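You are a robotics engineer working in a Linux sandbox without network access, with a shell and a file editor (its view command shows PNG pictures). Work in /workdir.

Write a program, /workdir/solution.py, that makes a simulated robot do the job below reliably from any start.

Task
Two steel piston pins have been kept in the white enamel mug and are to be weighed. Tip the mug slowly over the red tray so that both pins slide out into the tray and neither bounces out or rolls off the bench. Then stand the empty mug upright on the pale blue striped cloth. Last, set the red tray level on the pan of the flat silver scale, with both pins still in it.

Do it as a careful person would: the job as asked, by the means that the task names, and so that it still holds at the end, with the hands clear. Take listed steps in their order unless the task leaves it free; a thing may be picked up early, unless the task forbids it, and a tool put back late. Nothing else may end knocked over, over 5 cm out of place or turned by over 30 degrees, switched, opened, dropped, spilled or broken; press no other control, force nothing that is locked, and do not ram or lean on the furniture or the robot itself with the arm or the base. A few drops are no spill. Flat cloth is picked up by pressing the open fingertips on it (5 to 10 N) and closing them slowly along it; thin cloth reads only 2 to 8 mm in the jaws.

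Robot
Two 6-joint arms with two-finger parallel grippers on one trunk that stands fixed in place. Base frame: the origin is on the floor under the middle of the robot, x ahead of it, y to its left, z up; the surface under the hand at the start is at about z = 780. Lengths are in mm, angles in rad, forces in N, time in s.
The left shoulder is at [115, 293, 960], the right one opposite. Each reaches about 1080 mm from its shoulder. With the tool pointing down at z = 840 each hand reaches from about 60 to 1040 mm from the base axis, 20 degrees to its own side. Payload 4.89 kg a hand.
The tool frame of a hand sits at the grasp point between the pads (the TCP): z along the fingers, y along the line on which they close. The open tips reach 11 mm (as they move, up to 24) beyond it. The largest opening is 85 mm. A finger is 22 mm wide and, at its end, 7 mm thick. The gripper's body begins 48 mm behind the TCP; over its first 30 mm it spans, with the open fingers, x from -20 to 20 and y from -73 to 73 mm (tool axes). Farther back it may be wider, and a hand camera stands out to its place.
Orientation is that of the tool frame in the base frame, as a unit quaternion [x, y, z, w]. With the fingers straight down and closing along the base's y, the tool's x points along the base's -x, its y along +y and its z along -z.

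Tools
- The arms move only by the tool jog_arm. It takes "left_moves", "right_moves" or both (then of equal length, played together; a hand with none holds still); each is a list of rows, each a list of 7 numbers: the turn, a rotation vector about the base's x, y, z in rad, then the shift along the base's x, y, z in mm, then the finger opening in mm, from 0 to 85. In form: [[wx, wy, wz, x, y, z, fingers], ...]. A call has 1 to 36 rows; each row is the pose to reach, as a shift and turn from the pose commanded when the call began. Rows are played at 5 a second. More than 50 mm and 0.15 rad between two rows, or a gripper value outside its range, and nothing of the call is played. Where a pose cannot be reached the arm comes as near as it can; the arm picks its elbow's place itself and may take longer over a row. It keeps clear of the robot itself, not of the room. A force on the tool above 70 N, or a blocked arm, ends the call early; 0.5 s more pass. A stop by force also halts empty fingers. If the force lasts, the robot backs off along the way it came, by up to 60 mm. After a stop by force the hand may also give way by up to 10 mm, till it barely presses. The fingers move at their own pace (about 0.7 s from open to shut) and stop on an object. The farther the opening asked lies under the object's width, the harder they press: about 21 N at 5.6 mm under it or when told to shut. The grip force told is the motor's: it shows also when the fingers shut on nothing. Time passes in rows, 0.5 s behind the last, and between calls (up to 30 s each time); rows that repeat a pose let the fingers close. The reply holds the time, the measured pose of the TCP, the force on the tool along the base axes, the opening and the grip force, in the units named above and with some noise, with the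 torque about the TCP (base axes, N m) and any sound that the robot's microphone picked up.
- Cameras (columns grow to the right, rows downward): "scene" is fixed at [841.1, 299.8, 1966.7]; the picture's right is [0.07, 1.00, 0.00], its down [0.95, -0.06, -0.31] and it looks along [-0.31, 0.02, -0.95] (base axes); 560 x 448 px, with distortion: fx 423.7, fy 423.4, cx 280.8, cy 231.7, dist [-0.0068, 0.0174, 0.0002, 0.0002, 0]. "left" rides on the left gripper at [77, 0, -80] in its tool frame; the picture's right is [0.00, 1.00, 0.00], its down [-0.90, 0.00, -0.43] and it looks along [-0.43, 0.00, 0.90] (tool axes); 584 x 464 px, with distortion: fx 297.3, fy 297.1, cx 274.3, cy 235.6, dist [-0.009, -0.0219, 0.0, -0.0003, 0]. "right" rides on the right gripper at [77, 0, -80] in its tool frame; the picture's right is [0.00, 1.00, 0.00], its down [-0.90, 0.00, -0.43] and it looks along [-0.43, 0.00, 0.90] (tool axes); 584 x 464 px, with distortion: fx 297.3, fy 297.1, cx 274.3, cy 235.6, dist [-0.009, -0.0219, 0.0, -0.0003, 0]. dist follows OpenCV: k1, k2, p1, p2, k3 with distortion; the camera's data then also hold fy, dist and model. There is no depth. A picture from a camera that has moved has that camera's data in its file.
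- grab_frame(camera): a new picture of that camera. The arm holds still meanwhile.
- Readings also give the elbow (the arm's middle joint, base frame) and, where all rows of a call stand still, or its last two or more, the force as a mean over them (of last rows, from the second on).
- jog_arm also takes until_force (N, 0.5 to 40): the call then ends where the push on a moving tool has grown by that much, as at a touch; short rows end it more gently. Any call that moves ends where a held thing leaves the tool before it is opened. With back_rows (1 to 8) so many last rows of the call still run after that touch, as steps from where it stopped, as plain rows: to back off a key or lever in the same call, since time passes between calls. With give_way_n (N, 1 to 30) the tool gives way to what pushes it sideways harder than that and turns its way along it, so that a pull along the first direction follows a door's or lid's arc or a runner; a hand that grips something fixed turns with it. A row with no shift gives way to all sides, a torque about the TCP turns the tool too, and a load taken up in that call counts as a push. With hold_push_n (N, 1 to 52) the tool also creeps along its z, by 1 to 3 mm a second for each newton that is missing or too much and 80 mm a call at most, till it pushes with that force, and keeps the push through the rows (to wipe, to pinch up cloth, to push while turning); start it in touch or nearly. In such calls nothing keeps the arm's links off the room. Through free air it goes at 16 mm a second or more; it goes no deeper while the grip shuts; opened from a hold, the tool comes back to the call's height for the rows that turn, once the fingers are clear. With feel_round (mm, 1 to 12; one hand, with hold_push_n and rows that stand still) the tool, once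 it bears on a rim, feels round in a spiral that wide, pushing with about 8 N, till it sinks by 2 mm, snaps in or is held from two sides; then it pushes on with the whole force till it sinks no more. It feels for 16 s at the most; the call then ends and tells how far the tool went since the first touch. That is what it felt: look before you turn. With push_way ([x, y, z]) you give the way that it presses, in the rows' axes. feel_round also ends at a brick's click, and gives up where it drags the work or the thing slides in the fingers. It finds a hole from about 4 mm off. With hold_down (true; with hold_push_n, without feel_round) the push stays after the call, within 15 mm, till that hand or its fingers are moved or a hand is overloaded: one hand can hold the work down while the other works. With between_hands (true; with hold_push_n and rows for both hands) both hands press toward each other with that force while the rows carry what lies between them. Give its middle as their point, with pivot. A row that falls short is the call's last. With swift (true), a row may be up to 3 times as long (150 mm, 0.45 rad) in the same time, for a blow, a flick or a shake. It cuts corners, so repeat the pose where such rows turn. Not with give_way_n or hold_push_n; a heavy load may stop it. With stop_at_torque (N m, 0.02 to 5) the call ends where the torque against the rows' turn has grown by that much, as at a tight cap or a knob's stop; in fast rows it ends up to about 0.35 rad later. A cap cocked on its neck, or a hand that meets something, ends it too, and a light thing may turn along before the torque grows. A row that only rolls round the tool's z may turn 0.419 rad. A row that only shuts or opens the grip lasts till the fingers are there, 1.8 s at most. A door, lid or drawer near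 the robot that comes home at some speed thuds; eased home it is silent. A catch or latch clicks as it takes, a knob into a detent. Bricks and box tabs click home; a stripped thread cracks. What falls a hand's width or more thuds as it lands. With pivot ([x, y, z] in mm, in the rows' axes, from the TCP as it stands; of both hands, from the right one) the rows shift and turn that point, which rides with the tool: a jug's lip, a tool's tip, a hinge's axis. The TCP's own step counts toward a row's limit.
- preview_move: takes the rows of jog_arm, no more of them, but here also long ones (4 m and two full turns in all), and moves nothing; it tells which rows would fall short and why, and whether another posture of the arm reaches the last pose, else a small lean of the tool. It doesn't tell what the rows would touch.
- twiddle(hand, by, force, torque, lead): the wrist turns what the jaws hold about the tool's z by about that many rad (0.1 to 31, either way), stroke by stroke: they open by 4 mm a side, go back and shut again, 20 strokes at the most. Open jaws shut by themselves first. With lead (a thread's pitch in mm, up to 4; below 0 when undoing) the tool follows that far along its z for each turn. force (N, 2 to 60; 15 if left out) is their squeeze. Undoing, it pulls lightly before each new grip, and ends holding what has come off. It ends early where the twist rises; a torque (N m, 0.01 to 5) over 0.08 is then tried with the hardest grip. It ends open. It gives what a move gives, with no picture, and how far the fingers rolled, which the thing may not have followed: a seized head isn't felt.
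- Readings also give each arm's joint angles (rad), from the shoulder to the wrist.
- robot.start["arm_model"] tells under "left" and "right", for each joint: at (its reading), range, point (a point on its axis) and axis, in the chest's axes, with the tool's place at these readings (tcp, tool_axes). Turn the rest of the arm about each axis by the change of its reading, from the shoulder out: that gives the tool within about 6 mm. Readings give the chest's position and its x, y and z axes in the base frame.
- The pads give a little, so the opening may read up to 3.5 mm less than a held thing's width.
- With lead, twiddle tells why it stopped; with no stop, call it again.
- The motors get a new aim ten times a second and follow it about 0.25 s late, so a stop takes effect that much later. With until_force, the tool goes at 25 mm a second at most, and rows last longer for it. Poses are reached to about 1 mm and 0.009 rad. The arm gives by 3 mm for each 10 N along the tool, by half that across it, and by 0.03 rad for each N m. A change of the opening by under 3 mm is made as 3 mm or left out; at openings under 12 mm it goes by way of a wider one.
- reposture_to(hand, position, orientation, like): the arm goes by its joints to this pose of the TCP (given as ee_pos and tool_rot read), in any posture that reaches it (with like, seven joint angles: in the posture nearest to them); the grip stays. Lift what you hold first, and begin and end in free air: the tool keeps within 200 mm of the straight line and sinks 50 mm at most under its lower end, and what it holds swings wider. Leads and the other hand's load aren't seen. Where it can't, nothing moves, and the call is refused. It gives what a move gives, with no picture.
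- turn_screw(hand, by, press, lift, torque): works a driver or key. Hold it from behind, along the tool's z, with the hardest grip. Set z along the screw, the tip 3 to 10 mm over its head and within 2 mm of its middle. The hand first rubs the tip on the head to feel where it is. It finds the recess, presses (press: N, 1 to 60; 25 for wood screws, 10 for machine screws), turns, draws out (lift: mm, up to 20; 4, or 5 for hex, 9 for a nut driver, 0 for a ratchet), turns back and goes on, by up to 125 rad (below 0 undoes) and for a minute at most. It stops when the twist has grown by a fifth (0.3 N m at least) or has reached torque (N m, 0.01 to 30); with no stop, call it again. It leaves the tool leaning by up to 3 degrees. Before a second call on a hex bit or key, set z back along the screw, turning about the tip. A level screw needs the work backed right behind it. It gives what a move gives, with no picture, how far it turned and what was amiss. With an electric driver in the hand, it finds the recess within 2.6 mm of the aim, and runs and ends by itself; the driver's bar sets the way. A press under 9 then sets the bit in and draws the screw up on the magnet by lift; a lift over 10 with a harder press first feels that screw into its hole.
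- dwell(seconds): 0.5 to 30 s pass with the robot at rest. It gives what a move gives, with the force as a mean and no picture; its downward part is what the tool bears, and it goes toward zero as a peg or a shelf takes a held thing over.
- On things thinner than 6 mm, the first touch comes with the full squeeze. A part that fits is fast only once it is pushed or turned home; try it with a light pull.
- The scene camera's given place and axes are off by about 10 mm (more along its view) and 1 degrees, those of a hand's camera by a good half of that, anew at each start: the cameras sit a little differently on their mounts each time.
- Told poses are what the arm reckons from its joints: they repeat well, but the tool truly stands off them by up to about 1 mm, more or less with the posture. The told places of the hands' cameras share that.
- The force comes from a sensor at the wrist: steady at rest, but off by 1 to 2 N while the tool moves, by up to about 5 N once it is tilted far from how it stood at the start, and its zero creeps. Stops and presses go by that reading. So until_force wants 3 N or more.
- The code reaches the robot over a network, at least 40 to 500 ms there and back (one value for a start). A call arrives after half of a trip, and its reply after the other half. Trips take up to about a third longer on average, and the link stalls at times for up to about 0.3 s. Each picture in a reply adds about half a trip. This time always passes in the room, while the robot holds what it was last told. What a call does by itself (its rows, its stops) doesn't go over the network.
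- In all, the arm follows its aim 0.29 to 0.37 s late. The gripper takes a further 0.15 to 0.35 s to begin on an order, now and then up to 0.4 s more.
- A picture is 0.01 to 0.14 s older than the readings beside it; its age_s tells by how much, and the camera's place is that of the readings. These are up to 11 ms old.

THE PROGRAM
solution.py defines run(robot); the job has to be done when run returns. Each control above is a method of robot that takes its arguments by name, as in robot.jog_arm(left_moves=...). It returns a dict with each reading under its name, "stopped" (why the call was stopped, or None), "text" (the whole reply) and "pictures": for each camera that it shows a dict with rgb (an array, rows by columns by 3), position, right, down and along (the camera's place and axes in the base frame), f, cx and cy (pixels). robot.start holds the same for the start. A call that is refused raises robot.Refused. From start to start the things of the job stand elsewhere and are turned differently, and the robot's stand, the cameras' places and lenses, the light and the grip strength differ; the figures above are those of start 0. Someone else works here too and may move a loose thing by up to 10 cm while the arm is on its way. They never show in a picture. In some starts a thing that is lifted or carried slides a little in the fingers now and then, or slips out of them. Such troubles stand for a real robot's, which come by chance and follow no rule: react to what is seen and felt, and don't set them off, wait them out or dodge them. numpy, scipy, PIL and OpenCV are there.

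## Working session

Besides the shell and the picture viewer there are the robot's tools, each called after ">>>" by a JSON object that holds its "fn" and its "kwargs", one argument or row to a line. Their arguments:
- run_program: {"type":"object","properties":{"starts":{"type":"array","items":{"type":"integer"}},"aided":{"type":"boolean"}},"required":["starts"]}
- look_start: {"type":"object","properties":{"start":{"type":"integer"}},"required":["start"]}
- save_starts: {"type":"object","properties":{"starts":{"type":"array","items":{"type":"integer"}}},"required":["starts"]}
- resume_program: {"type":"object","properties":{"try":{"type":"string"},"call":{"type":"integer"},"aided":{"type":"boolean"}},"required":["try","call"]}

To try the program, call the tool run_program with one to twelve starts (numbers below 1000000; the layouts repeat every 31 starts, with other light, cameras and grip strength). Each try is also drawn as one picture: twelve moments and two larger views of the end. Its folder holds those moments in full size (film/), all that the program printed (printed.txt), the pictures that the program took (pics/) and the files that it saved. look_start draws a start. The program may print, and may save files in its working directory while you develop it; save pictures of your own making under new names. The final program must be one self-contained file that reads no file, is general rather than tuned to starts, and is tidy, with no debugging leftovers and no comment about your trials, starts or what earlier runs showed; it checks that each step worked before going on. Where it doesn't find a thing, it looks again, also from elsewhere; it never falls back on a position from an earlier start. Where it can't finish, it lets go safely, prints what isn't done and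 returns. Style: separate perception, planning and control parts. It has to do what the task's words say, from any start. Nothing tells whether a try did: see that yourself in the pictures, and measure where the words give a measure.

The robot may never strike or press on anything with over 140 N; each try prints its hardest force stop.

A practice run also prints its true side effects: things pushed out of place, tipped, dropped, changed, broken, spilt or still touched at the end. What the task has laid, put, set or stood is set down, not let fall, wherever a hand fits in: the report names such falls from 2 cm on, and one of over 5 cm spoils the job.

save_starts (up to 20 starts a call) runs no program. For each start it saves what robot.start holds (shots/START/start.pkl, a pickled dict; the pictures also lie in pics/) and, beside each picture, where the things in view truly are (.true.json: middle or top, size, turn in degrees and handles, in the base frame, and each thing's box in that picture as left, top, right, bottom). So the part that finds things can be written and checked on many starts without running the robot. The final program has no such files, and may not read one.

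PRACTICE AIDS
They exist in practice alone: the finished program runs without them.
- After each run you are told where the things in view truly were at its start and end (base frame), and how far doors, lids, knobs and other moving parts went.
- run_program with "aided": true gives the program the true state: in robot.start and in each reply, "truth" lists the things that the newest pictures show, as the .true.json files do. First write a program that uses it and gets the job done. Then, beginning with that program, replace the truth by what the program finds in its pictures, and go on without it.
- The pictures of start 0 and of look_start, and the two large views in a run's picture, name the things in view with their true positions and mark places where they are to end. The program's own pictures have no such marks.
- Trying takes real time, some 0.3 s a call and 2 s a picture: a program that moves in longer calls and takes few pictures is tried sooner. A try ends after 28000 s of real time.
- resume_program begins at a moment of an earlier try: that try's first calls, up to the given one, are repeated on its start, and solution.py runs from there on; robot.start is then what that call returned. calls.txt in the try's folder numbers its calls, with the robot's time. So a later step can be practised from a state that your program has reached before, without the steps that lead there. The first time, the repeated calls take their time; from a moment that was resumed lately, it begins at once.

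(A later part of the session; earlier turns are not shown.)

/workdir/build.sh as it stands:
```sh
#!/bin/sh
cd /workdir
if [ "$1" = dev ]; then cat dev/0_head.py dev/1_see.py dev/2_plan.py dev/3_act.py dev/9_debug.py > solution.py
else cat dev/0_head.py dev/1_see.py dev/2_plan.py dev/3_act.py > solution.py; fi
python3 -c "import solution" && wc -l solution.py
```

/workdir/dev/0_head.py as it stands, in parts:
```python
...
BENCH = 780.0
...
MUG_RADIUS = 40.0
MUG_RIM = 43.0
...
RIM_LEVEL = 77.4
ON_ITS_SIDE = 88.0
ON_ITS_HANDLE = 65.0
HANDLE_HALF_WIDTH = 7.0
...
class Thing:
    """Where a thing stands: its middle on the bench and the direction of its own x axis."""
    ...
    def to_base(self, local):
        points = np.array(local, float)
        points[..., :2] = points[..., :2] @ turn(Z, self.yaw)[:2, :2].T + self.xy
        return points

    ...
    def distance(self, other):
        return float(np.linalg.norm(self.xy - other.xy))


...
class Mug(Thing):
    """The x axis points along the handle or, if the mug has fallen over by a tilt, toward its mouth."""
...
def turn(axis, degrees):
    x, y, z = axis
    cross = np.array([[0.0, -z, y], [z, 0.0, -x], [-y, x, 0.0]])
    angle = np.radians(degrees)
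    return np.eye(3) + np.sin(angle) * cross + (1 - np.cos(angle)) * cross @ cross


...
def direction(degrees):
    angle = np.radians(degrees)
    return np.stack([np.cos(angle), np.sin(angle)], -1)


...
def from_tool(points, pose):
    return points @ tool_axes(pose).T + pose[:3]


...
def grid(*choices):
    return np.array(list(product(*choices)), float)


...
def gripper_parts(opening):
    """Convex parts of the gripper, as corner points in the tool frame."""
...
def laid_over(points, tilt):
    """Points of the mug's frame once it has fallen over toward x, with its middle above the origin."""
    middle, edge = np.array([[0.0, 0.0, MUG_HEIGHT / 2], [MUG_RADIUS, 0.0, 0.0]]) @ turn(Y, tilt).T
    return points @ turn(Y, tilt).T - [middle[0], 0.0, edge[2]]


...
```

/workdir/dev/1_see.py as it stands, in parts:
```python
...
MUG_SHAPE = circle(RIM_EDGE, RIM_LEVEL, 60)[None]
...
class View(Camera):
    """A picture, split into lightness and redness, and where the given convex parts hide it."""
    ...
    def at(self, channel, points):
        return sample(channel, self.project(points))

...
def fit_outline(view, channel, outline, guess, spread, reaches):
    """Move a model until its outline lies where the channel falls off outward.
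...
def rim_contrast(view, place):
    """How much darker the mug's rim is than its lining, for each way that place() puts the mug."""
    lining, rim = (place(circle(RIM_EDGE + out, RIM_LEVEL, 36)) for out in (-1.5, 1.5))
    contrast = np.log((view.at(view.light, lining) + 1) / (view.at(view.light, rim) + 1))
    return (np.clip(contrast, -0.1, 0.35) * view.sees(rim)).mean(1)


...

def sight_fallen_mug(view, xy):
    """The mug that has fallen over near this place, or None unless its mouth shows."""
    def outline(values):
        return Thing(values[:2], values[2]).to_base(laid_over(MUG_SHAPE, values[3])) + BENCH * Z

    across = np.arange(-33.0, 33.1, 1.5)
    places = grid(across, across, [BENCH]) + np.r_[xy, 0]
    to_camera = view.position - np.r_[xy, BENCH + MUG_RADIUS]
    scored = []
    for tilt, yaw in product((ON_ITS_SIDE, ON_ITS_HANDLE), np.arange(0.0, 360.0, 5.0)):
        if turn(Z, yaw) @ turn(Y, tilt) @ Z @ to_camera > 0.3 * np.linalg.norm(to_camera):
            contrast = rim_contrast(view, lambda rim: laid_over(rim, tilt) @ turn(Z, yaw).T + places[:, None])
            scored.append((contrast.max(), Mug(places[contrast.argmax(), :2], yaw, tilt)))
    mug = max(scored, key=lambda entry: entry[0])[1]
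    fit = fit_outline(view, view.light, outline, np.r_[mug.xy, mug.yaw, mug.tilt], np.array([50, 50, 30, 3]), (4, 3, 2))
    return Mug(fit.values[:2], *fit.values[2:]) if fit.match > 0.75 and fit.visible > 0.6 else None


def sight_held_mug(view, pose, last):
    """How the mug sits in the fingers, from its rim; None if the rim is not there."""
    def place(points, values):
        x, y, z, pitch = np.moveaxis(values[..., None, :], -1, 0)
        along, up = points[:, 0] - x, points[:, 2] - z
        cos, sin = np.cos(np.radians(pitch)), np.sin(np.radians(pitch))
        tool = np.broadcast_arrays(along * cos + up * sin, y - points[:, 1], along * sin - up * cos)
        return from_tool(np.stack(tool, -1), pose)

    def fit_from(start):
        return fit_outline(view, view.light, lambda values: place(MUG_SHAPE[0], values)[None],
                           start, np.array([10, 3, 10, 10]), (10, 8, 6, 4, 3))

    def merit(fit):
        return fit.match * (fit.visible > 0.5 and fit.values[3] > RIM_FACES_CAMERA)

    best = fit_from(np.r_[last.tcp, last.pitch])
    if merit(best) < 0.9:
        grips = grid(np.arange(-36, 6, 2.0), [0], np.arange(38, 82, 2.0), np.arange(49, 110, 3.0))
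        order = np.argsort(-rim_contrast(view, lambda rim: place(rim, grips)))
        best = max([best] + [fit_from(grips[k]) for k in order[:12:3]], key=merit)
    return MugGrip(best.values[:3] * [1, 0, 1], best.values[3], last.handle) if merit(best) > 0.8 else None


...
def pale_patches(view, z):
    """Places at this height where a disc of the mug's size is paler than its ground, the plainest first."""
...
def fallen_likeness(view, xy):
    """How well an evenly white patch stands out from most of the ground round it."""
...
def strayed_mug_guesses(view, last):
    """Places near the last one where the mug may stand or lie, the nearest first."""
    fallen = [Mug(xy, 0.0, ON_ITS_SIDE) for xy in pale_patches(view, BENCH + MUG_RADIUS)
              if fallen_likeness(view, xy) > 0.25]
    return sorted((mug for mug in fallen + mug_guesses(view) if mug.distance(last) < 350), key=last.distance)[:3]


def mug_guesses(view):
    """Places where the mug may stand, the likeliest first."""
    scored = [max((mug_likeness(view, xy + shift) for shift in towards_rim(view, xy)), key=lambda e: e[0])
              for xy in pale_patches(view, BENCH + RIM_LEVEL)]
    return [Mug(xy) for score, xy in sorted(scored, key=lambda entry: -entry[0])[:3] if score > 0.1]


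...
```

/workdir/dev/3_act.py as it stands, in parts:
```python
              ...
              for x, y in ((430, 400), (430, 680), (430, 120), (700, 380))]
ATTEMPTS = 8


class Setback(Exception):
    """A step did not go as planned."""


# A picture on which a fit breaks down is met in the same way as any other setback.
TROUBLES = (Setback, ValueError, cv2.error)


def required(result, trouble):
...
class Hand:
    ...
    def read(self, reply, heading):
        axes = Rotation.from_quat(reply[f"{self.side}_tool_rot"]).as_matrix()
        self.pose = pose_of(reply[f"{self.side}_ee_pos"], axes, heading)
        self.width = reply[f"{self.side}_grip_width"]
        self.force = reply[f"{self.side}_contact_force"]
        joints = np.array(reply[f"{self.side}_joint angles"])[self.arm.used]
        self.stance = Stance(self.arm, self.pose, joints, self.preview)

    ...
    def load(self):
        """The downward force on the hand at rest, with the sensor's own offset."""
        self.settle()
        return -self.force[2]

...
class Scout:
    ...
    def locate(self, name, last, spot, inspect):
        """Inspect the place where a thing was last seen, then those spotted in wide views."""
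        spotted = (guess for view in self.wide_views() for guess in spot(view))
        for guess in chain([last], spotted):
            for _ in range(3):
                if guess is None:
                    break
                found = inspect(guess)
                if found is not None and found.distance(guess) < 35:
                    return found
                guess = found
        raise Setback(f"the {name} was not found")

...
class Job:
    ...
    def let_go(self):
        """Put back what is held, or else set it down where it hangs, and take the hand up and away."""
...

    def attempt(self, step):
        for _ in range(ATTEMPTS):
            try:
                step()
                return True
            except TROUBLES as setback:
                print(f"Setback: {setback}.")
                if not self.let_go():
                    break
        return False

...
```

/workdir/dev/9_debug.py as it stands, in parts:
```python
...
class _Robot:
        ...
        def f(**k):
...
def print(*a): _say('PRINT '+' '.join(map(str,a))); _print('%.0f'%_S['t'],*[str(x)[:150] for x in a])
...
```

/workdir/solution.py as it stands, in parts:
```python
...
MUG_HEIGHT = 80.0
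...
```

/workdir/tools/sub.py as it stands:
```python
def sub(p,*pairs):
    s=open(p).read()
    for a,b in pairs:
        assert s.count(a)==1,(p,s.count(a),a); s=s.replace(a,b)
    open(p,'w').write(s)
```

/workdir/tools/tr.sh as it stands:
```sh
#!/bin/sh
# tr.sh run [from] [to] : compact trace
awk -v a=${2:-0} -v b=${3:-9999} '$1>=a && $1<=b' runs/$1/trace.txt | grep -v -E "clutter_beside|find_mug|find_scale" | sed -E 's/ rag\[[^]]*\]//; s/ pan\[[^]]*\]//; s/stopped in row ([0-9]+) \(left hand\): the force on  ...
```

```bash
cd /workdir && cat > /tmp/e4.py <<'E'
exec(open('tools/sub.py').read())
s=open('dev/1_see.py').read()
a=s.index('def sight_fallen_mug'); b=s.index('def sight_held_mug')
s=s[:a]+'''def sight_fallen_mug(view, xy):
    """The mug that has fallen over near this place, or None unless its mouth shows."""
    across = np.arange(-36.0, 36.1, 2.0)
    places = grid(across, across, [BENCH]) + np.r_[xy, 0]
    to_camera = view.position - np.r_[xy, BENCH + MUG_RADIUS]

    def outline(values):
        return Thing(values[:2], values[2]).to_base(laid_over(MUG_SHAPE, values[3])) + BENCH * Z

    def best_place(yaw, tilt):
        contrast = rim_contrast(view, lambda rim: laid_over(rim, tilt) @ turn(Z, yaw).T + places[:, None])
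        return contrast.max(), np.r_[places[contrast.argmax(), :2], yaw, tilt]

    fits = []
    for tilt in np.linspace(ON_ITS_HANDLE, ON_ITS_SIDE, 5):
        scored = [best_place(yaw, tilt) for yaw in np.arange(0.0, 360.0, 6.0)
                  if turn(Z, yaw) @ turn(Y, tilt) @ Z @ to_camera > 0.3 * np.linalg.norm(to_camera)]
        if scored:
            start = max(scored, key=lambda entry: entry[0])[1]
            fits.append(fit_outline(view, view.light, outline, start, np.array([50, 50, 30, 3]), (4, 3, 2)))
    fit = max(fits, key=lambda one: one.match)
    return Mug(fit.values[:2], *fit.values[2:]) if fit.match > 0.75 and fit.visible > 0.6 else None


'''+s[b:]
open('dev/1_see.py','w').write(s)
sub('dev/0_head.py',("ON_ITS_HANDLE = 65.0","ON_ITS_HANDLE = 64.0"))
sub('dev/1_see.py',('''    fallen = [Mug(xy, 0.0, ON_ITS_SIDE) for xy in pale_patches(view, BENCH + MUG_RADIUS)
              if fallen_likeness(view, xy) > 0.25]
    return sorted((mug for mug in fallen + mug_guesses(view) if mug.distance(last) < 350), key=last.distance)[:3]
''','''    fallen = [Mug(xy) for xy in pale_patches(view, BENCH + MUG_RADIUS) if fallen_likeness(view, xy) > 0.25]
    others = [mug for mug in mug_guesses(view) if all(mug.distance(one) > MUG_RADIUS for one in fallen)]
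    near = [replace(mug, tilt=ON_ITS_SIDE) for mug in fallen + others if mug.distance(last) < 350]
    return sorted(near, key=last.distance)[:2]
'''))
sub('dev/3_act.py',
("ATTEMPTS = 8\n","ATTEMPTS = 8\nSEARCHES = 2\n"),
('''    """A step did not go as planned."""

''','''    """A step did not go as planned."""


class NotFound(Setback):
    """A search from all viewpoints did not turn a thing up."""

'''),
('raise Setback(f"the {name} was not found")','raise NotFound(f"the {name} was not found")'),
('''    def attempt(self, step):
        for _ in range(ATTEMPTS):
''','''    def attempt(self, step):
        searches = 0
        for _ in range(ATTEMPTS):
'''),
('''                if not self.let_go():
                    break
''','''                searches += isinstance(setback, NotFound)
                if not self.let_go() or searches == SEARCHES:
                    break
'''))
E
python3 /tmp/e4.py && ./build.sh && cp solution.py /tmp/clean_sol.py && cat > /tmp/t6.py <<'E'
import sys,time; sys.path.insert(0,'/tmp')
import pickle, glob, numpy as np, cv2
import clean_sol as S
from clean_sol import *
from multiprocessing import Pool
fits=[]
_f=S.fit_outline
def spy(*a):
    r=_f(*a); fits.append(r); return r
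S.fit_outline=spy
def view_of(e):
    return View(e['pic'],e['mount'],[from_tool(p,e['pose']) for p in gripper_parts(e['opening'])])
def one(a):
    d,i,e,xy=a; fits.clear(); t=time.process_time(); v=view_of(e)
    m=sight_fallen_mug(v,np.array(xy,float)); k=e['known']['enamel mug']
    b=max(fits,key=lambda f:f.match)
    c=rim_contrast(v,lambda rim:(Thing(b.values[:2],b.values[2]).to_base(laid_over(rim,b.values[3]))+BENCH*Z)[None])[0]
    return d,i,e['tag'][-14:],k['centre'],k.get('tilt'),'OK ' if m else '-- ',b.values.round().tolist(),round(b.match,2),'c%.2f'%c,'%.1fs'%(time.process_time()-t)
jobs=[]
for d,idx,xy in (('027_start73',(18,19,20,21,22,276,277),(365,157)),('027_start69',(18,19,20,21,22),(314,61)),('027_start68',(24,25,26,28,29,30,31),(344,154)),('027_start68',(18,19,20,21,22),(527,472)),('024_start73',(18,21,22),(371,163)),('025_start93',(19,20,21,22),(479,460)),('024_start74',(19,20,21),(340,62)),('022_start67',(17,19,20),(398,415))):
    L=pickle.load(open('runs/'+d+'/log.pkl','rb'))
    for i in idx:
        e=dict(L[i]); e['known']={'enamel mug':e['known'].get('enamel mug',{'centre':None})}; jobs.append((d,i,e,xy))
    del L
with Pool(2) as p:
    for r in p.imap(one,jobs): print(*r)
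E
timeout 500 python3 /tmp/t6.py
```

```text
1683 solution.py
027_start73 18 oth/locate_mug [384.0, 162.0, 819.0] 78 --  [374.0, 177.0, 255.0, 62.0] 0.57 c0.14 2.7s
027_start73 19 mug/look_round [384.0, 162.0, 819.0] 78 --  [359.0, 168.0, 43.0, 86.0] 0.47 c0.13 3.1s
027_start73 20 mug/look_round [384.0, 162.0, 819.0] 78 --  [372.0, 121.0, 96.0, 78.0] 0.6 c0.15 2.9s
027_start73 21 mug/look_round [384.0, 162.0, 819.0] 78 --  [392.0, 174.0, 159.0, 74.0] 0.5 c0.18 3.0s
027_start73 22 mug/look_round [384.0, 162.0, 819.0] 78 OK  [375.0, 168.0, 252.0, 78.0] 0.92 c0.25 3.0s
027_start73 276 mug/look_round [384.0, 162.0, 819.0] 78 OK  [375.0, 168.0, 252.0, 78.0] 0.93 c0.25 3.1s
027_start73 277 ach_for_fallen [384.0, 162.0, 819.0] 78 OK  [375.0, 168.0, 252.0, 77.0] 0.85 c0.21 3.0s
027_start69 18 oth/locate_mug [337.0, 80.0, 820.0] 75 --  [321.0, 70.0, 360.0, 70.0] 0.45 c0.12 2.7s
027_start69 19 mug/look_round [337.0, 80.0, 820.0] 75 OK  [336.0, 68.0, 7.0, 76.0] 0.95 c0.30 3.7s
027_start69 20 mug/look_round [337.0, 80.0, 820.0] 75 --  [324.0, 54.0, 95.0, 69.0] 0.42 c0.17 3.3s
027_start69 21 mug/look_round [337.0, 80.0, 820.0] 75 --  [280.0, 28.0, 250.0, 62.0] 0.57 c0.14 3.2s
027_start69 22 mug/look_round [337.0, 80.0, 820.0] 75 --  [281.0, 92.0, 313.0, 83.0] 0.4 c0.13 3.2s
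027_start68 24 oth/locate_mug [354.0, 138.0, 815.0] 88 --  [344.0, 141.0, 62.0, 70.0] 0.58 c0.17 2.8s
027_start68 25 mug/look_round [354.0, 138.0, 815.0] 88 OK  [343.0, 144.0, 61.0, 90.0] 0.83 c0.21 3.6s
027_start68 26 ach_for_fallen [354.0, 138.0, 815.0] 88 --  [344.0, 141.0, 61.0, 90.0] 0.65 c0.25 4.6s
027_start68 28 mug/look_round [354.0, 138.0, 815.0] 88 --  [344.0, 142.0, 62.0, 88.0] 0.6 c0.25 3.9s
027_start68 29 mug/look_round [354.0, 138.0, 815.0] 88 --  [352.0, 134.0, 138.0, 73.0] 0.38 c0.20 3.8s
027_start68 30 mug/look_round [354.0, 138.0, 815.0] 88 OK  [343.0, 143.0, 242.0, 88.0] 0.78 c0.24 4.5s
027_start68 31 ach_for_fallen [354.0, 138.0, 815.0] 88 OK  [343.0, 143.0, 242.0, 88.0] 0.82 c0.26 3.7s
027_start68 18 oth/locate_mug [354.0, 138.0, 815.0] 88 --  [556.0, 460.0, 119.0, 69.0] 0.47 c0.13 4.0s
027_start68 19 mug/look_round [354.0, 138.0, 815.0] 88 --  [552.0, 494.0, 323.0, 75.0] 0.4 c0.12 3.5s
027_start68 20 mug/look_round [354.0, 138.0, 815.0] 88 --  [556.0, 435.0, 129.0, 76.0] 0.52 c0.18 3.6s
027_start68 21 mug/look_round [354.0, 138.0, 815.0] 88 --  [550.0, 466.0, 154.0, 71.0] 0.42 c0.12 3.6s
027_start68 22 mug/look_round [354.0, 138.0, 815.0] 88 --  [525.0, 458.0, 292.0, 87.0] 0.42 c0.15 3.4s
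024_start73 18 oth/locate_mug [383.0, 157.0, 821.0] 67 OK  [376.0, 166.0, 241.0, 69.0] 0.98 c0.28 3.3s
024_start73 21 mug/look_round [383.0, 157.0, 821.0] 67 OK  [377.0, 166.0, 242.0, 69.0] 1.0 c0.33 4.3s
024_start73 22 mug/look_round [383.0, 157.0, 821.0] 67 OK  [377.0, 166.0, 241.0, 68.0] 0.95 c0.27 4.0s
025_start93 19 oth/locate_mug None None --  [481.0, 460.0, 266.0, 64.0] 0.57 c0.18 3.6s
025_start93 20 mug/look_round None None --  [478.0, 460.0, 344.0, 83.0] 0.52 c0.17 3.8s
025_start93 21 mug/look_round None None OK  [482.0, 457.0, 85.0, 88.0] 0.87 c0.26 4.3s
025_start93 22 ach_for_fallen None None OK  [481.0, 457.0, 86.0, 88.0] 0.97 c0.27 4.0s
024_start74 19 mug/look_round [332.0, 59.0, 815.0] 88 --  [314.0, 92.0, 337.0, 80.0] 0.52 c0.18 3.9s
024_start74 20 mug/look_round [332.0, 59.0, 815.0] 88 OK  [344.0, 66.0, 124.0, 89.0] 0.98 c0.32 3.4s
024_start74 21 ach_for_fallen [332.0, 59.0, 815.0] 88 OK  [344.0, 67.0, 124.0, 88.0] 1.0 c0.29 4.3s
022_start67 17 oth/locate_mug [393.0, 415.0, 822.0] 62 OK  [401.0, 414.0, 237.0, 64.0] 1.0 c0.28 3.9s
022_start67 19 mug/look_round [393.0, 415.0, 822.0] 62 OK  [401.0, 415.0, 238.0, 65.0] 0.9 c0.29 5.2s
022_start67 20 mug/look_round [393.0, 415.0, 822.0] 62 OK  [402.0, 415.0, 237.0, 64.0] 0.93 c0.29 5.0s
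```

```bash
cd /workdir && python3 - <<'E'
s=open('/tmp/t6.py').read()
s=s.replace("    return d,i,e['tag']","""    T=Thing(b.values[:2],b.values[2]); arc=direction(np.arange(150,211,5.0))
    bead,wall=(v.at(v.light,T.to_base(laid_over(np.c_[r*arc,np.full(len(arc),z)],b.values[3]))+BENCH*Z) for r,z in ((MUG_RIM,RIM_LEVEL),(MUG_RADIUS,45)))
    if b.match<0.6: return None
    return 'bead %.2f'%np.log(np.median(wall)/np.median(bead)),d,i,e['tag']""").replace("print(*r)","r and print(*r)")
open('/tmp/t7.py','w').write(s)
E
timeout 500 python3 /tmp/t7.py
```

```text
bead -1.06 027_start73 20 mug/look_round [384.0, 162.0, 819.0] 78 --  [372.0, 121.0, 96.0, 78.0] 0.6 c0.15 3.5s
bead 1.07 027_start73 22 mug/look_round [384.0, 162.0, 819.0] 78 OK  [375.0, 168.0, 252.0, 78.0] 0.92 c0.25 4.1s
bead 1.08 027_start73 276 mug/look_round [384.0, 162.0, 819.0] 78 OK  [375.0, 168.0, 252.0, 78.0] 0.93 c0.25 4.1s
bead 0.89 027_start73 277 ach_for_fallen [384.0, 162.0, 819.0] 78 OK  [375.0, 168.0, 252.0, 77.0] 0.85 c0.21 3.1s
bead 0.92 027_start69 19 mug/look_round [337.0, 80.0, 820.0] 75 OK  [336.0, 68.0, 7.0, 76.0] 0.95 c0.30 3.1s
bead 0.01 027_start68 25 mug/look_round [354.0, 138.0, 815.0] 88 OK  [343.0, 144.0, 61.0, 90.0] 0.83 c0.21 3.4s
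bead -0.03 027_start68 26 ach_for_fallen [354.0, 138.0, 815.0] 88 --  [344.0, 141.0, 61.0, 90.0] 0.65 c0.25 4.8s
bead -0.00 027_start68 28 mug/look_round [354.0, 138.0, 815.0] 88 --  [344.0, 142.0, 62.0, 88.0] 0.6 c0.25 4.7s
bead 1.07 027_start68 30 mug/look_round [354.0, 138.0, 815.0] 88 OK  [343.0, 143.0, 242.0, 88.0] 0.78 c0.24 4.5s
bead 1.12 027_start68 31 ach_for_fallen [354.0, 138.0, 815.0] 88 OK  [343.0, 143.0, 242.0, 88.0] 0.82 c0.26 4.7s
bead 0.77 024_start73 18 oth/locate_mug [383.0, 157.0, 821.0] 67 OK  [376.0, 166.0, 241.0, 69.0] 0.98 c0.28 3.9s
bead 1.23 024_start73 21 mug/look_round [383.0, 157.0, 821.0] 67 OK  [377.0, 166.0, 242.0, 69.0] 1.0 c0.33 4.7s
bead 1.06 024_start73 22 mug/look_round [383.0, 157.0, 821.0] 67 OK  [377.0, 166.0, 241.0, 68.0] 0.95 c0.27 4.8s
bead 1.06 025_start93 21 mug/look_round None None OK  [482.0, 457.0, 85.0, 88.0] 0.87 c0.26 5.1s
bead 1.21 025_start93 22 ach_for_fallen None None OK  [481.0, 457.0, 86.0, 88.0] 0.97 c0.27 4.9s
bead 0.99 024_start74 20 mug/look_round [332.0, 59.0, 815.0] 88 OK  [344.0, 66.0, 124.0, 89.0] 0.98 c0.32 4.3s
bead 1.15 024_start74 21 ach_for_fallen [332.0, 59.0, 815.0] 88 OK  [344.0, 67.0, 124.0, 88.0] 1.0 c0.29 4.6s
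bead 0.80 022_start67 17 oth/locate_mug [393.0, 415.0, 822.0] 62 OK  [401.0, 414.0, 237.0, 64.0] 1.0 c0.28 3.7s
bead 1.14 022_start67 19 mug/look_round [393.0, 415.0, 822.0] 62 OK  [401.0, 415.0, 238.0, 65.0] 0.9 c0.29 4.8s
bead 1.01 022_start67 20 mug/look_round [393.0, 415.0, 822.0] 62 OK  [402.0, 415.0, 237.0, 64.0] 0.93 c0.29 4.1s
```

```bash
cd /workdir && cat > /tmp/e5.py <<'E'
exec(open('tools/sub.py').read())
sub('dev/1_see.py',
('''    fit = max(fits, key=lambda one: one.match)
    return Mug(fit.values[:2], *fit.values[2:]) if fit.match > 0.75 and fit.visible > 0.6 else None
''','''    fit = max(fits, key=lambda one: one.match)
    mug = Mug(fit.values[:2], *fit.values[2:])
    return mug if fit.match > 0.7 and fit.visible > 0.6 and shows_dark_rim(view, mug) else None


def shows_dark_rim(view, mug):
    """Whether the top of the fallen mug is edged by its dark rim, which tells its mouth from its base."""
    top = direction(np.arange(150.0, 211.0, 5.0))

    def lightness(radius, z):
        points = laid_over(np.c_[radius * top, np.full(len(top), z)], mug.tilt)
        return np.median(view.at(view.light, mug.to_base(points) + BENCH * Z))

    return lightness(MUG_RADIUS, MUG_HEIGHT / 2) > 1.5 * lightness(MUG_RIM, RIM_LEVEL)
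'''))
E
python3 /tmp/e5.py && ./build.sh && awk 'length>120 {print FILENAME": "FNR": "length}' solution.py; cp solution.py /tmp/clean_sol.py; timeout 400 python3 /tmp/t6.py | awk '{print $1,$2,$8,$9,$10,$11,$12,$13}' | grep OK
```

```text
1695 solution.py
027_start73 22 OK [375.0, 168.0, 252.0, 78.0] 0.92
027_start73 276 OK [375.0, 168.0, 252.0, 78.0] 0.93
027_start73 277 OK [375.0, 168.0, 252.0, 77.0] 0.85
027_start69 19 OK [336.0, 68.0, 7.0, 76.0] 0.95
027_start68 30 OK [343.0, 143.0, 242.0, 88.0] 0.78
027_start68 31 OK [343.0, 143.0, 242.0, 88.0] 0.82
024_start73 18 OK [376.0, 166.0, 241.0, 69.0] 0.98
024_start73 21 OK [377.0, 166.0, 242.0, 69.0] 1.0
024_start73 22 OK [377.0, 166.0, 241.0, 68.0] 0.95
024_start74 20 OK [344.0, 66.0, 124.0, 89.0] 0.98
024_start74 21 OK [344.0, 67.0, 124.0, 88.0] 1.0
022_start67 17 OK [401.0, 414.0, 237.0, 64.0] 1.0
022_start67 19 OK [401.0, 415.0, 238.0, 65.0] 0.9
022_start67 20 OK [402.0, 415.0, 237.0, 64.0] 0.93
```

>>> {"fn": "run_program", "kwargs": {
  "starts": [109,110]
}}

```text
start 109: the program ran to its end; ended at 198 s after 111 calls; force stops 0; side effects: none; picture: runs/028_start109/film.png
truly, at the start (base frame, mm): enamel mug middle [340.0, 375.0, 820.0], turned -90.0 degrees; red reject tray middle [399.0, 792.0, 802.0], turned -136.0 degrees; steel piston pin middle [324.0, 390.0, 817.0], turned -90.0 degrees; steel piston pin middle [356.0, 390.0, 817.0], turned -90.0 degrees; cotton rag middle [363.0, 148.0, 781.0], its own corners [[256.0, 245.0, 781.0], [264.0, 47.0, 781.0], [463.0, 55.0, 781.0], [455.0, 252.0, 781.0]], 100% lying open; bench scale pan top [818.0, 375.0, 798.0], turned -90.0 degrees; red stop knob middle [538.0, 509.0, 852.0], slid to 0.0 (shut 0.0, open 7.0); extractor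 switch middle [535.0, 442.0, 834.0], turned to 40.0 degrees (shut -40.0, open 40.0); green start button middle [538.0, 575.0, 826.0], slid to -0.0 (shut 0.0, open 2.0); grade dial middle [535.0, 378.0, 834.0], turned to -45.0 degrees (shut -45.0, open 45.0); white lot card middle [555.0, -10.0, 781.0], turned -87.0 degrees; blue reset button middle [538.0, 319.0, 826.0], slid to -0.0 (shut 0.0, open 2.0); ink pad middle [600.0, 160.0, 788.0], turned -90.0 degrees
truly, at the end (base frame, mm): enamel mug middle [365.0, 132.0, 821.0], turned -90.0 degrees; red reject tray middle [818.0, 376.0, 820.0], turned -90.0 degrees; steel piston pin middle [840.0, 337.0, 815.0], turned 0.0 degrees; steel piston pin middle [866.0, 347.0, 815.0], turned -180.0 degrees; cotton rag middle [363.0, 148.0, 781.0], its own corners [[256.0, 245.0, 781.0], [264.0, 47.0, 781.0], [463.0, 55.0, 781.0], [455.0, 252.0, 781.0]], 100% lying open; bench scale pan top [818.0, 375.0, 798.0], turned -90.0 degrees; bench scale middle [800.0, 375.0, 789.0], turned -90.0 degrees; bench scale tare button middle [714.0, 320.0, 799.0], slid to -0.0 (shut 0.0, open 2.0); computer mouse middle [685.0, 550.0, 802.0], turned -78.0 degrees; small cleaning brush middle [640.0, 350.0, 797.0], turned -90.0 degrees; blue mouse mat middle [725.0, 593.0, 781.0], turned -78.0 degrees; orange bottle lid middle [956.0, 674.0, 915.0], turned 90.0 degrees; silver piston middle [783.0, 660.0, 821.0], turned -30.0 degrees; dark piston middle [856.0, 172.0, 822.0], turned 135.0 degrees; dark piston middle [753.0, 172.0, 822.0], turned -90.0 degrees; red stop knob middle [538.0, 509.0, 852.0], slid to 0.0 (shut 0.0, open 7.0)
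truly, parts that move: red stop knob slides from 0 (shut) to 7 (open) mm: 0 at the start, 0 to 0 on the way, 0 at the end; extractor switch turns from -40 (shut) to 40 (open) degrees: 40 at the start, 40 to 40 on the way, 40 at the end; green start button slides from 0 (shut) to 2 (open) mm: -0 at the start, -0 to -0 on the way, -0 at the end; grade dial turns from -45 (shut) to 45 (open) degrees: -45 at the start, -45 to -45 on the way, -45 at the end; blue reset button slides from 0 (shut) to 2 (open) mm: -0 at the start, -0 to -0 on the way, -0 at the end; bench scale tare button slides from 0 (shut) to 2 (open) mm: -0 at the start, -0 to -0 on the way, -0 at the end
Done.

start 110: the program ran to its end; ended at 188 s after 97 calls; force stops 0; side effects: none; picture: runs/028_start110/film.png
truly, at the start (base frame, mm): enamel mug middle [340.0, 325.0, 820.0], turned -90.0 degrees; red reject tray middle [318.0, 537.0, 802.0], turned -132.0 degrees; steel piston pin middle [324.0, 340.0, 817.0], turned -90.0 degrees; steel piston pin middle [356.0, 340.0, 817.0], turned -90.0 degrees; cotton rag middle [363.0, 98.0, 781.0], its own corners [[256.0, 195.0, 781.0], [264.0, -3.0, 781.0], [463.0, 5.0, 781.0], [455.0, 202.0, 781.0]], 100% lying open; bench scale pan top [818.0, 325.0, 798.0], turned -90.0 degrees; red stop knob middle [538.0, 459.0, 852.0], slid to 0.0 (shut 0.0, open 7.0); extractor switch middle [535.0, 392.0, 834.0], turned to 40.0 degrees (shut -40.0, open 40.0); green start button middle [538.0, 525.0, 826.0], slid to -0.0 (shut 0.0, open 2.0); grade dial middle [535.0, 328.0, 834.0], turned to -45.0 degrees (shut -45.0, open 45.0); blue reset button middle [538.0, 269.0, 826.0], slid to -0.0 (shut 0.0, open 2.0); computer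 mouse middle [685.0, 500.0, 802.0], turned -78.0 degrees; small cleaning brush middle [640.0, 300.0, 797.0], turned -90.0 degrees; white lot card middle [555.0, -60.0, 781.0], turned -87.0 degrees
truly, at the end (base frame, mm): enamel mug middle [364.0, 79.0, 821.0], turned -89.0 degrees; red reject tray middle [819.0, 324.0, 820.0], turned -90.0 degrees; steel piston pin middle [814.0, 359.0, 815.0], turned -2.0 degrees; steel piston pin middle [771.0, 371.0, 815.0], turned -1.0 degrees; cotton rag middle [363.0, 97.0, 781.0], its own corners [[256.0, 194.0, 781.0], [264.0, -4.0, 781.0], [463.0, 4.0, 781.0], [455.0, 201.0, 781.0]], 100% lying open; bench scale pan top [818.0, 325.0, 798.0], turned -90.0 degrees; bench scale middle [800.0, 325.0, 789.0], turned -90.0 degrees; bench scale tare button middle [714.0, 270.0, 799.0], slid to -0.0 (shut 0.0, open 2.0); computer mouse middle [685.0, 500.0, 802.0], turned -78.0 degrees; small cleaning brush middle [640.0, 300.0, 797.0], turned -90.0 degrees; orange bottle lid middle [956.0, 624.0, 915.0], turned 90.0 degrees; blue mouse mat middle [725.0, 543.0, 781.0], turned -78.0 degrees; silver piston middle [783.0, 610.0, 821.0], turned -30.0 degrees; dark piston middle [856.0, 122.0, 822.0], turned 135.0 degrees; dark piston middle [753.0, 122.0, 822.0], turned -90.0 degrees; rubber stamp middle [630.0, 209.0, 819.0], turned -90.0 degrees
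truly, parts that move: red stop knob slides from 0 (shut) to 7 (open) mm: 0 at the start, 0 to 0 on the way, 0 at the end; extractor switch turns from -40 (shut) to 40 (open) degrees: 40 at the start, 40 to 40 on the way, 40 at the end; green start button slides from 0 (shut) to 2 (open) mm: -0 at the start, -0 to -0 on the way, -0 at the end; grade dial turns from -45 (shut) to 45 (open) degrees: -45 at the start, -45 to -45 on the way, -45 at the end; blue reset button slides from 0 (shut) to 2 (open) mm: -0 at the start, -0 to -0 on the way, -0 at the end; bench scale tare button slides from 0 (shut) to 2 (open) mm: -0 at the start, -0 to -0 on the way, -0 at the end; gauge needle turns from 0 (shut) to 342 (open) degrees: -0 at the start, -0 to -0 on the way, -0 at the end
Done.
```

```bash
cd /workdir && cp solution.py dev/clean_028.py && cat dev/0_head.py dev/1_see.py dev/2_plan.py dev/3_act.py dev/9_debug.py dev/drop_probe.py > solution.py; python3 -c "import solution"
```

```text
(no output)
```

>>> {"fn": "run_program", "kwargs": {
  "starts": [73,69],
  "aided": true
}}

```text
start 73: the program ran to its end; ended at 223 s after 102 calls; force stops 0; side effects: none; picture: runs/029_start73/film.png
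truly, at the start (base frame, mm): enamel mug middle [390.0, 375.0, 820.0], turned -90.0 degrees; red reject tray middle [430.0, 698.0, 802.0], turned 77.0 degrees; steel piston pin middle [374.0, 390.0, 817.0], turned -90.0 degrees; steel piston pin middle [406.0, 390.0, 817.0], turned -90.0 degrees; cotton rag middle [413.0, 148.0, 781.0], its own corners [[306.0, 245.0, 781.0], [314.0, 47.0, 781.0], [513.0, 55.0, 781.0], [505.0, 252.0, 781.0]], 100% lying open; bench scale pan top [868.0, 375.0, 798.0], turned -90.0 degrees; red stop knob middle [588.0, 509.0, 852.0], slid to 0.0 (shut 0.0, open 7.0); green start button middle [588.0, 575.0, 826.0], slid to -0.0 (shut 0.0, open 2.0); extractor switch middle [585.0, 443.0, 834.0], turned to 40.0 degrees (shut -40.0, open 40.0); grade dial middle [585.0, 378.0, 834.0], turned to -45.0 degrees (shut -45.0, open 45.0); white lot card middle [605.0, -10.0, 781.0], turned -87.0 degrees; blue reset button middle [588.0, 319.0, 826.0], slid to -0.0 (shut 0.0, open 2.0); ink pad middle [650.0, 160.0, 788.0], turned -90.0 degrees; computer mouse middle [735.0, 550.0, 802.0], turned -78.0 degrees; small cleaning brush middle [690.0, 350.0, 797.0], turned -90.0 degrees; rubber stamp middle [680.0, 259.0, 819.0], turned -90.0 degrees
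truly, at the end (base frame, mm): enamel mug middle [432.0, 133.0, 821.0], turned -43.0 degrees; red reject tray middle [430.0, 698.0, 802.0], turned 77.0 degrees; steel piston pin middle [399.0, 667.0, 797.0], turned -14.0 degrees; steel piston pin middle [437.0, 662.0, 797.0], turned -7.0 degrees; cotton rag middle [417.0, 144.0, 781.0], its own corners [[310.0, 240.0, 781.0], [320.0, 43.0, 781.0], [518.0, 52.0, 781.0], [508.0, 249.0, 781.0]], 100% lying open; bench scale pan top [868.0, 375.0, 798.0], turned -90.0 degrees; blue reset button middle [588.0, 319.0, 826.0], slid to -0.0 (shut 0.0, open 2.0); grade dial middle [585.0, 378.0, 834.0], turned to -45.0 degrees (shut -45.0, open 45.0); ink pad middle [650.0, 160.0, 788.0], turned -90.0 degrees; extractor switch middle [585.0, 443.0, 834.0], turned to 40.0 degrees (shut -40.0, open 40.0); rubber stamp middle [680.0, 259.0, 819.0], turned -90.0 degrees; white lot card middle [605.0, -10.0, 781.0], turned -87.0 degrees; red stop knob middle [588.0, 509.0, 852.0], slid to 0.0 (shut 0.0, open 7.0); small cleaning brush middle [690.0, 350.0, 797.0], turned -90.0 degrees
truly, parts that move: red stop knob slides from 0 (shut) to 7 (open) mm: 0 at the start, 0 to 0 on the way, 0 at the end; green start button slides from 0 (shut) to 2 (open) mm: -0 at the start, -0 to -0 on the way, -0 at the end; extractor switch turns from -40 (shut) to 40 (open) degrees: 40 at the start, 40 to 40 on the way, 40 at the end; grade dial turns from -45 (shut) to 45 (open) degrees: -45 at the start, -45 to -45 on the way, -45 at the end; blue reset button slides from 0 (shut) to 2 (open) mm: -0 at the start, -0 to -0 on the way, -0 at the end; bench scale tare button slides from 0 (shut) to 2 (open) mm: -0 at the start, -0 to -0 on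 the way, -0 at the end; keyboard drawer slides from 0 (shut) to 240 (open) mm: 0 at the start, 0 to 0 on the way, 0 at the end
114 laid at [368. 165.] 251 side
222 True

start 69: the program ran to its end; ended at 221 s after 100 calls; force stops 0; side effects: none; picture: runs/029_start69/film.png
truly, at the start (base frame, mm): enamel mug middle [340.0, 275.0, 820.0], turned -90.0 degrees; red reject tray middle [394.0, 608.0, 802.0], turned -115.0 degrees; steel piston pin middle [324.0, 290.0, 817.0], turned -90.0 degrees; steel piston pin middle [356.0, 290.0, 817.0], turned -90.0 degrees; cotton rag middle [363.0, 48.0, 781.0], its own corners [[256.0, 145.0, 781.0], [264.0, -53.0, 781.0], [463.0, -45.0, 781.0], [455.0, 152.0, 781.0]], 100% lying open; bench scale pan top [818.0, 275.0, 798.0], turned -90.0 degrees; green start button middle [538.0, 475.0, 826.0], slid to -0.0 (shut 0.0, open 2.0); red stop knob middle [538.0, 409.0, 852.0], slid to 0.0 (shut 0.0, open 7.0); dark piston middle [657.0, 713.0, 822.0], turned 28.0 degrees; blue reset button middle [538.0, 219.0, 826.0], slid to -0.0 (shut 0.0, open 2.0)
truly, at the end (base frame, mm): enamel mug middle [379.0, 51.0, 821.0], turned -44.0 degrees; red reject tray middle [394.0, 608.0, 802.0], turned -115.0 degrees; steel piston pin middle [383.0, 586.0, 797.0], turned 158.0 degrees; steel piston pin middle [410.0, 570.0, 797.0], turned 161.0 degrees; cotton rag middle [367.0, 63.0, 781.0], its own corners [[271.0, 170.0, 781.0], [259.0, -27.0, 781.0], [457.0, -40.0, 781.0], [469.0, 157.0, 781.0]], 100% lying open; bench scale pan top [818.0, 275.0, 798.0], turned -90.0 degrees; blue reset button middle [538.0, 219.0, 826.0], slid to -0.0 (shut 0.0, open 2.0); grade dial middle [535.0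, 278.0, 834.0], turned to -45.0 degrees (shut -45.0, open 45.0); ink pad middle [600.0, 60.0, 788.0], turned -90.0 degrees; extractor switch middle [535.0, 342.0, 834.0], turned to 40.0 degrees (shut -40.0, open 40.0); rubber stamp middle [630.0, 159.0, 819.0], turned -90.0 degrees; red stop knob middle [538.0, 409.0, 852.0], slid to 0.0 (shut 0.0, open 7.0); small cleaning brush middle [640.0, 250.0, 797.0], turned -90.0 degrees; white lot card middle [555.0, -110.0, 781.0], turned -87.0 degrees
truly, parts that move: green start button slides from 0 (shut) to 2 (open) mm: -0 at the start, -0 to -0 on the way, -0 at the end; red stop knob slides from 0 (shut) to 7 (open) mm: 0 at the start, 0 to 0 on the way, 0 at the end; blue reset button slides from 0 (shut) to 2 (open) mm: -0 at the start, -0 to -0 on the way, -0 at the end; extractor switch turns from -40 (shut) to 40 (open) degrees: 40 at the start, 40 to 40 on the way, 40 at the end; grade dial turns from -45 (shut) to 45 (open) degrees: -45 at the start, -45 to -45 on the way, -45 at the end; bench scale tare button slides from 0 (shut) to 2 (open) mm: -0 at the start, -0 to -0 on the way, -0 at the end; gauge needle turns from 0 (shut) to 342 (open) degrees: -0 at the start, -0 to -0 on the way, -0 at the end
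116 laid at [342.  61.] 12 side
220 True
```

```bash
cd /workdir && ./build.sh && f(){ tools/tr.sh $1 $2 $3 | sed -E 's/ (pin|tray)\[[^]]*\]//g' | grep -v PREVIEW | cut -c1-210; }; echo 73; f 029_start73 115 330 | head -24; echo 69; f 029_start69 115 330 | head -24
```

```text
1695 solution.py
73

 118.3 #58 pic15 stands_on_cloth/locate_mug [304,249,1096,270,12,0] w85.2 mug[383,162,820,-35,74] | sight_mug=None
 124.3 #61 pic16 locate_mug/wide_views [431,399,1200,180,0,0] w85.2 mug[383,162,820,-35,74] | strayed_mug_guesses=[(365,163,y0 TILT88) (571,328,y0 TILT88)]
 129.8 #64 pic17 stands_on_cloth/locate_mug [364,223,1096,270,11,0] w85.2 mug[383,162,820,-35,74] | sight_mug=None | sight_fallen_mug=None (2.8s)
 145.3 #68 pic18 locate_mug/look_round [448,163,986,0,-33,0] w85.2 mug[383,162,820,-35,74] | sight_fallen_mug=None (2.8s)
 153.5 #71 pic19 locate_mug/look_round [365,246,987,90,-34,0] w85.2 mug[383,162,820,-35,74] | sight_fallen_mug=None (2.7s)
 161.6 #74 pic20 locate_mug/look_round [282,163,987,180,-34,0] w85.2 mug[383,162,820,-35,74] | sight_fallen_mug=(375,168,y250 TILT74) (2.4s) | plan_fallen_grasp=[G(-5,51,p68,h0) R3[368,149,926,250,-7,0]]
 170.3 #78 pic21 take/reach_for_fallen [368,150,926,250,-7,0] w85.2 mug[383,162,820,-35,74] | sight_fallen_mug=(375,169,y249 TILT74) (2.7s)
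 179.1 #81 pic22 take/close_on [371,160,837,250,-6,0] w85.2 mug[383,162,820,-35,74] | held=G(-5,51,p67,h0)
 186.7 #85 pic23 close_on/watch [372,160,923,250,-6,0] w80.9 mug[384,162,905,-35,74] | held=G(-5,51,p68,h0) | plan_look_past_mug=R4[412,430,930,270,50,0]
 194.6 #88 pic24 stand_on_cloth/watch [412,430,930,269,50,1] w80.9 mug[424,419,915,-41,18] | held=G(-4,50,p68,h0) | find_cloth=(420,144,y0) | plan_standing=[R4[420,148,915,269,68,0] 80]
 201.2 #91 pic25 set_down/watch [420,149,916,270,68,-1] w80.9 mug[431,133,905,-43,1] | held=G(-5,50,p68,h0)
 204.3 #93 pic26 set_down/watch [420,149,855,269,68,-1] w80.9 mug[431,133,844,-43,1] | held=G(-5,50,p68,h0)
 206.8 #94 dwell load/settle F[1.0,-1.2,-2.3] T[-0.1,0.13,-0.19] w80.9
 210.1 #95 STOP lower_until_borne/feel_to TOUCH r12 w80.9 z832.0
 211.8 #96 dwell load/settle F[1.2,-1.4,-0.2] T[-0.11,0.23,-0.13] w80.9
 222.2 #102 pic27 stands_on_cloth/locate_mug [420,204,1096,270,11,0] w85.2 mug[432,133,821,-43,0] | sight_mug=S(421.7,143.9,z780 m1.00) | find_cloth=(420,144,y0)
 222.2 PRINT True
69

 116.3 #56 dwell load/settle F[0.3,-0.3,-1.9] T[0.15,0.14,0.03] w85.1
 116.3 PRINT laid at [342. 61.] 12 side
 126.6 #60 pic15 stands_on_cloth/locate_mug [290,179,1096,270,12,0] w85.1 mug[335,78,820,83,72] | sight_mug=None
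 132.3 #63 pic16 locate_mug/wide_views [430,400,1200,180,0,0] w85.1 mug[335,78,820,83,72] | strayed_mug_guesses=[(311,61,y0 TILT88) (525,232,y0 TILT88)]
 138.0 #66 pic17 stands_on_cloth/locate_mug [310,120,1097,270,11,0] w85.1 mug[335,78,820,83,72] | sight_mug=None | sight_fallen_mug=None (2.6s)
 152.9 #70 pic18 locate_mug/look_round [394,61,987,0,-34,0] w85.1 mug[335,78,820,83,72] | sight_fallen_mug=(334,66,y10 TILT73) (2.8s) | plan_fallen_grasp=[G(-5,51,p68,h0) R3[351,69,928,10,-5,0]]
 160.4 #74 pic19 take/reach_for_fallen [350,68,928,9,-5,0] w85.1 mug[335,78,820,83,72] | sight_fallen_mug=(334,66,y9 TILT73) (2.6s)
 168.9 #77 pic20 take/close_on [343,68,838,9,-5,0] w85.1 mug[335,78,820,83,72] | held=G(-5,51,p68,h0)
 175.9 #81 pic21 close_on/watch [343,68,923,9,-5,0] w81.2 mug[335,78,905,84,73] | held=G(-5,51,p67,h0) | plan_look_past_mug=R4[364,338,930,270,50,0]
 193.8 #86 pic22 stand_on_cloth/watch [364,338,931,270,50,0] w81.2 mug[375,327,915,-42,17] | held=G(-6,51,p67,h0) | find_cloth=(368,60,y84) | plan_standing=[R4[368,66,916,270,67,0] 80]
 200.3 #89 pic23 set_down/watch [368,66,915,270,67,0] w81.2 mug[380,51,903,-43,0] | held=G(-6,51,p68,h0)
 203.1 #91 pic24 set_down/watch [368,66,856,270,68,0] w81.2 mug[379,51,844,-43,0] | held=G(-6,51,p68,h0)
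 205.6 #92 dwell load/settle F[0.8,-3.3,-1.9] T[0.1,0.11,-0.02] w81.2
 208.9 #93 STOP lower_until_borne/feel_to TOUCH r12 w81.2 z832.7
 210.6 #94 dwell load/settle F[0.4,-2.5,0.1] T[0.06,0.1,-0.01] w81.2
 220.4 #100 pic25 stands_on_cloth/locate_mug [368,120,1097,270,12,0] w85.1 mug[379,51,821,-44,0] | sight_mug=S(367.3,60.7,z780 m1.00) | find_cloth=(368,64,y84)
 220.4 PRINT True
```

```bash
cd /workdir && cmp solution.py dev/clean_028.py && echo same && grep -n -i -E "truth|pickle|open\(|debug|trial|start [0-9]" solution.py; grep -n "print(" solution.py; md5sum solution.py
```

```text
same
1666:                print(f"While letting go: {setback}.")
1676:                print(f"Setback: {setback}.")
1689:                print("Not done: " + "; ".join(name for name, _ in steps[number:]) + ".")
1691:        print("Done.")
d73e30fbf83147eeeafffa9e1dcd7a1f  solution.py
```

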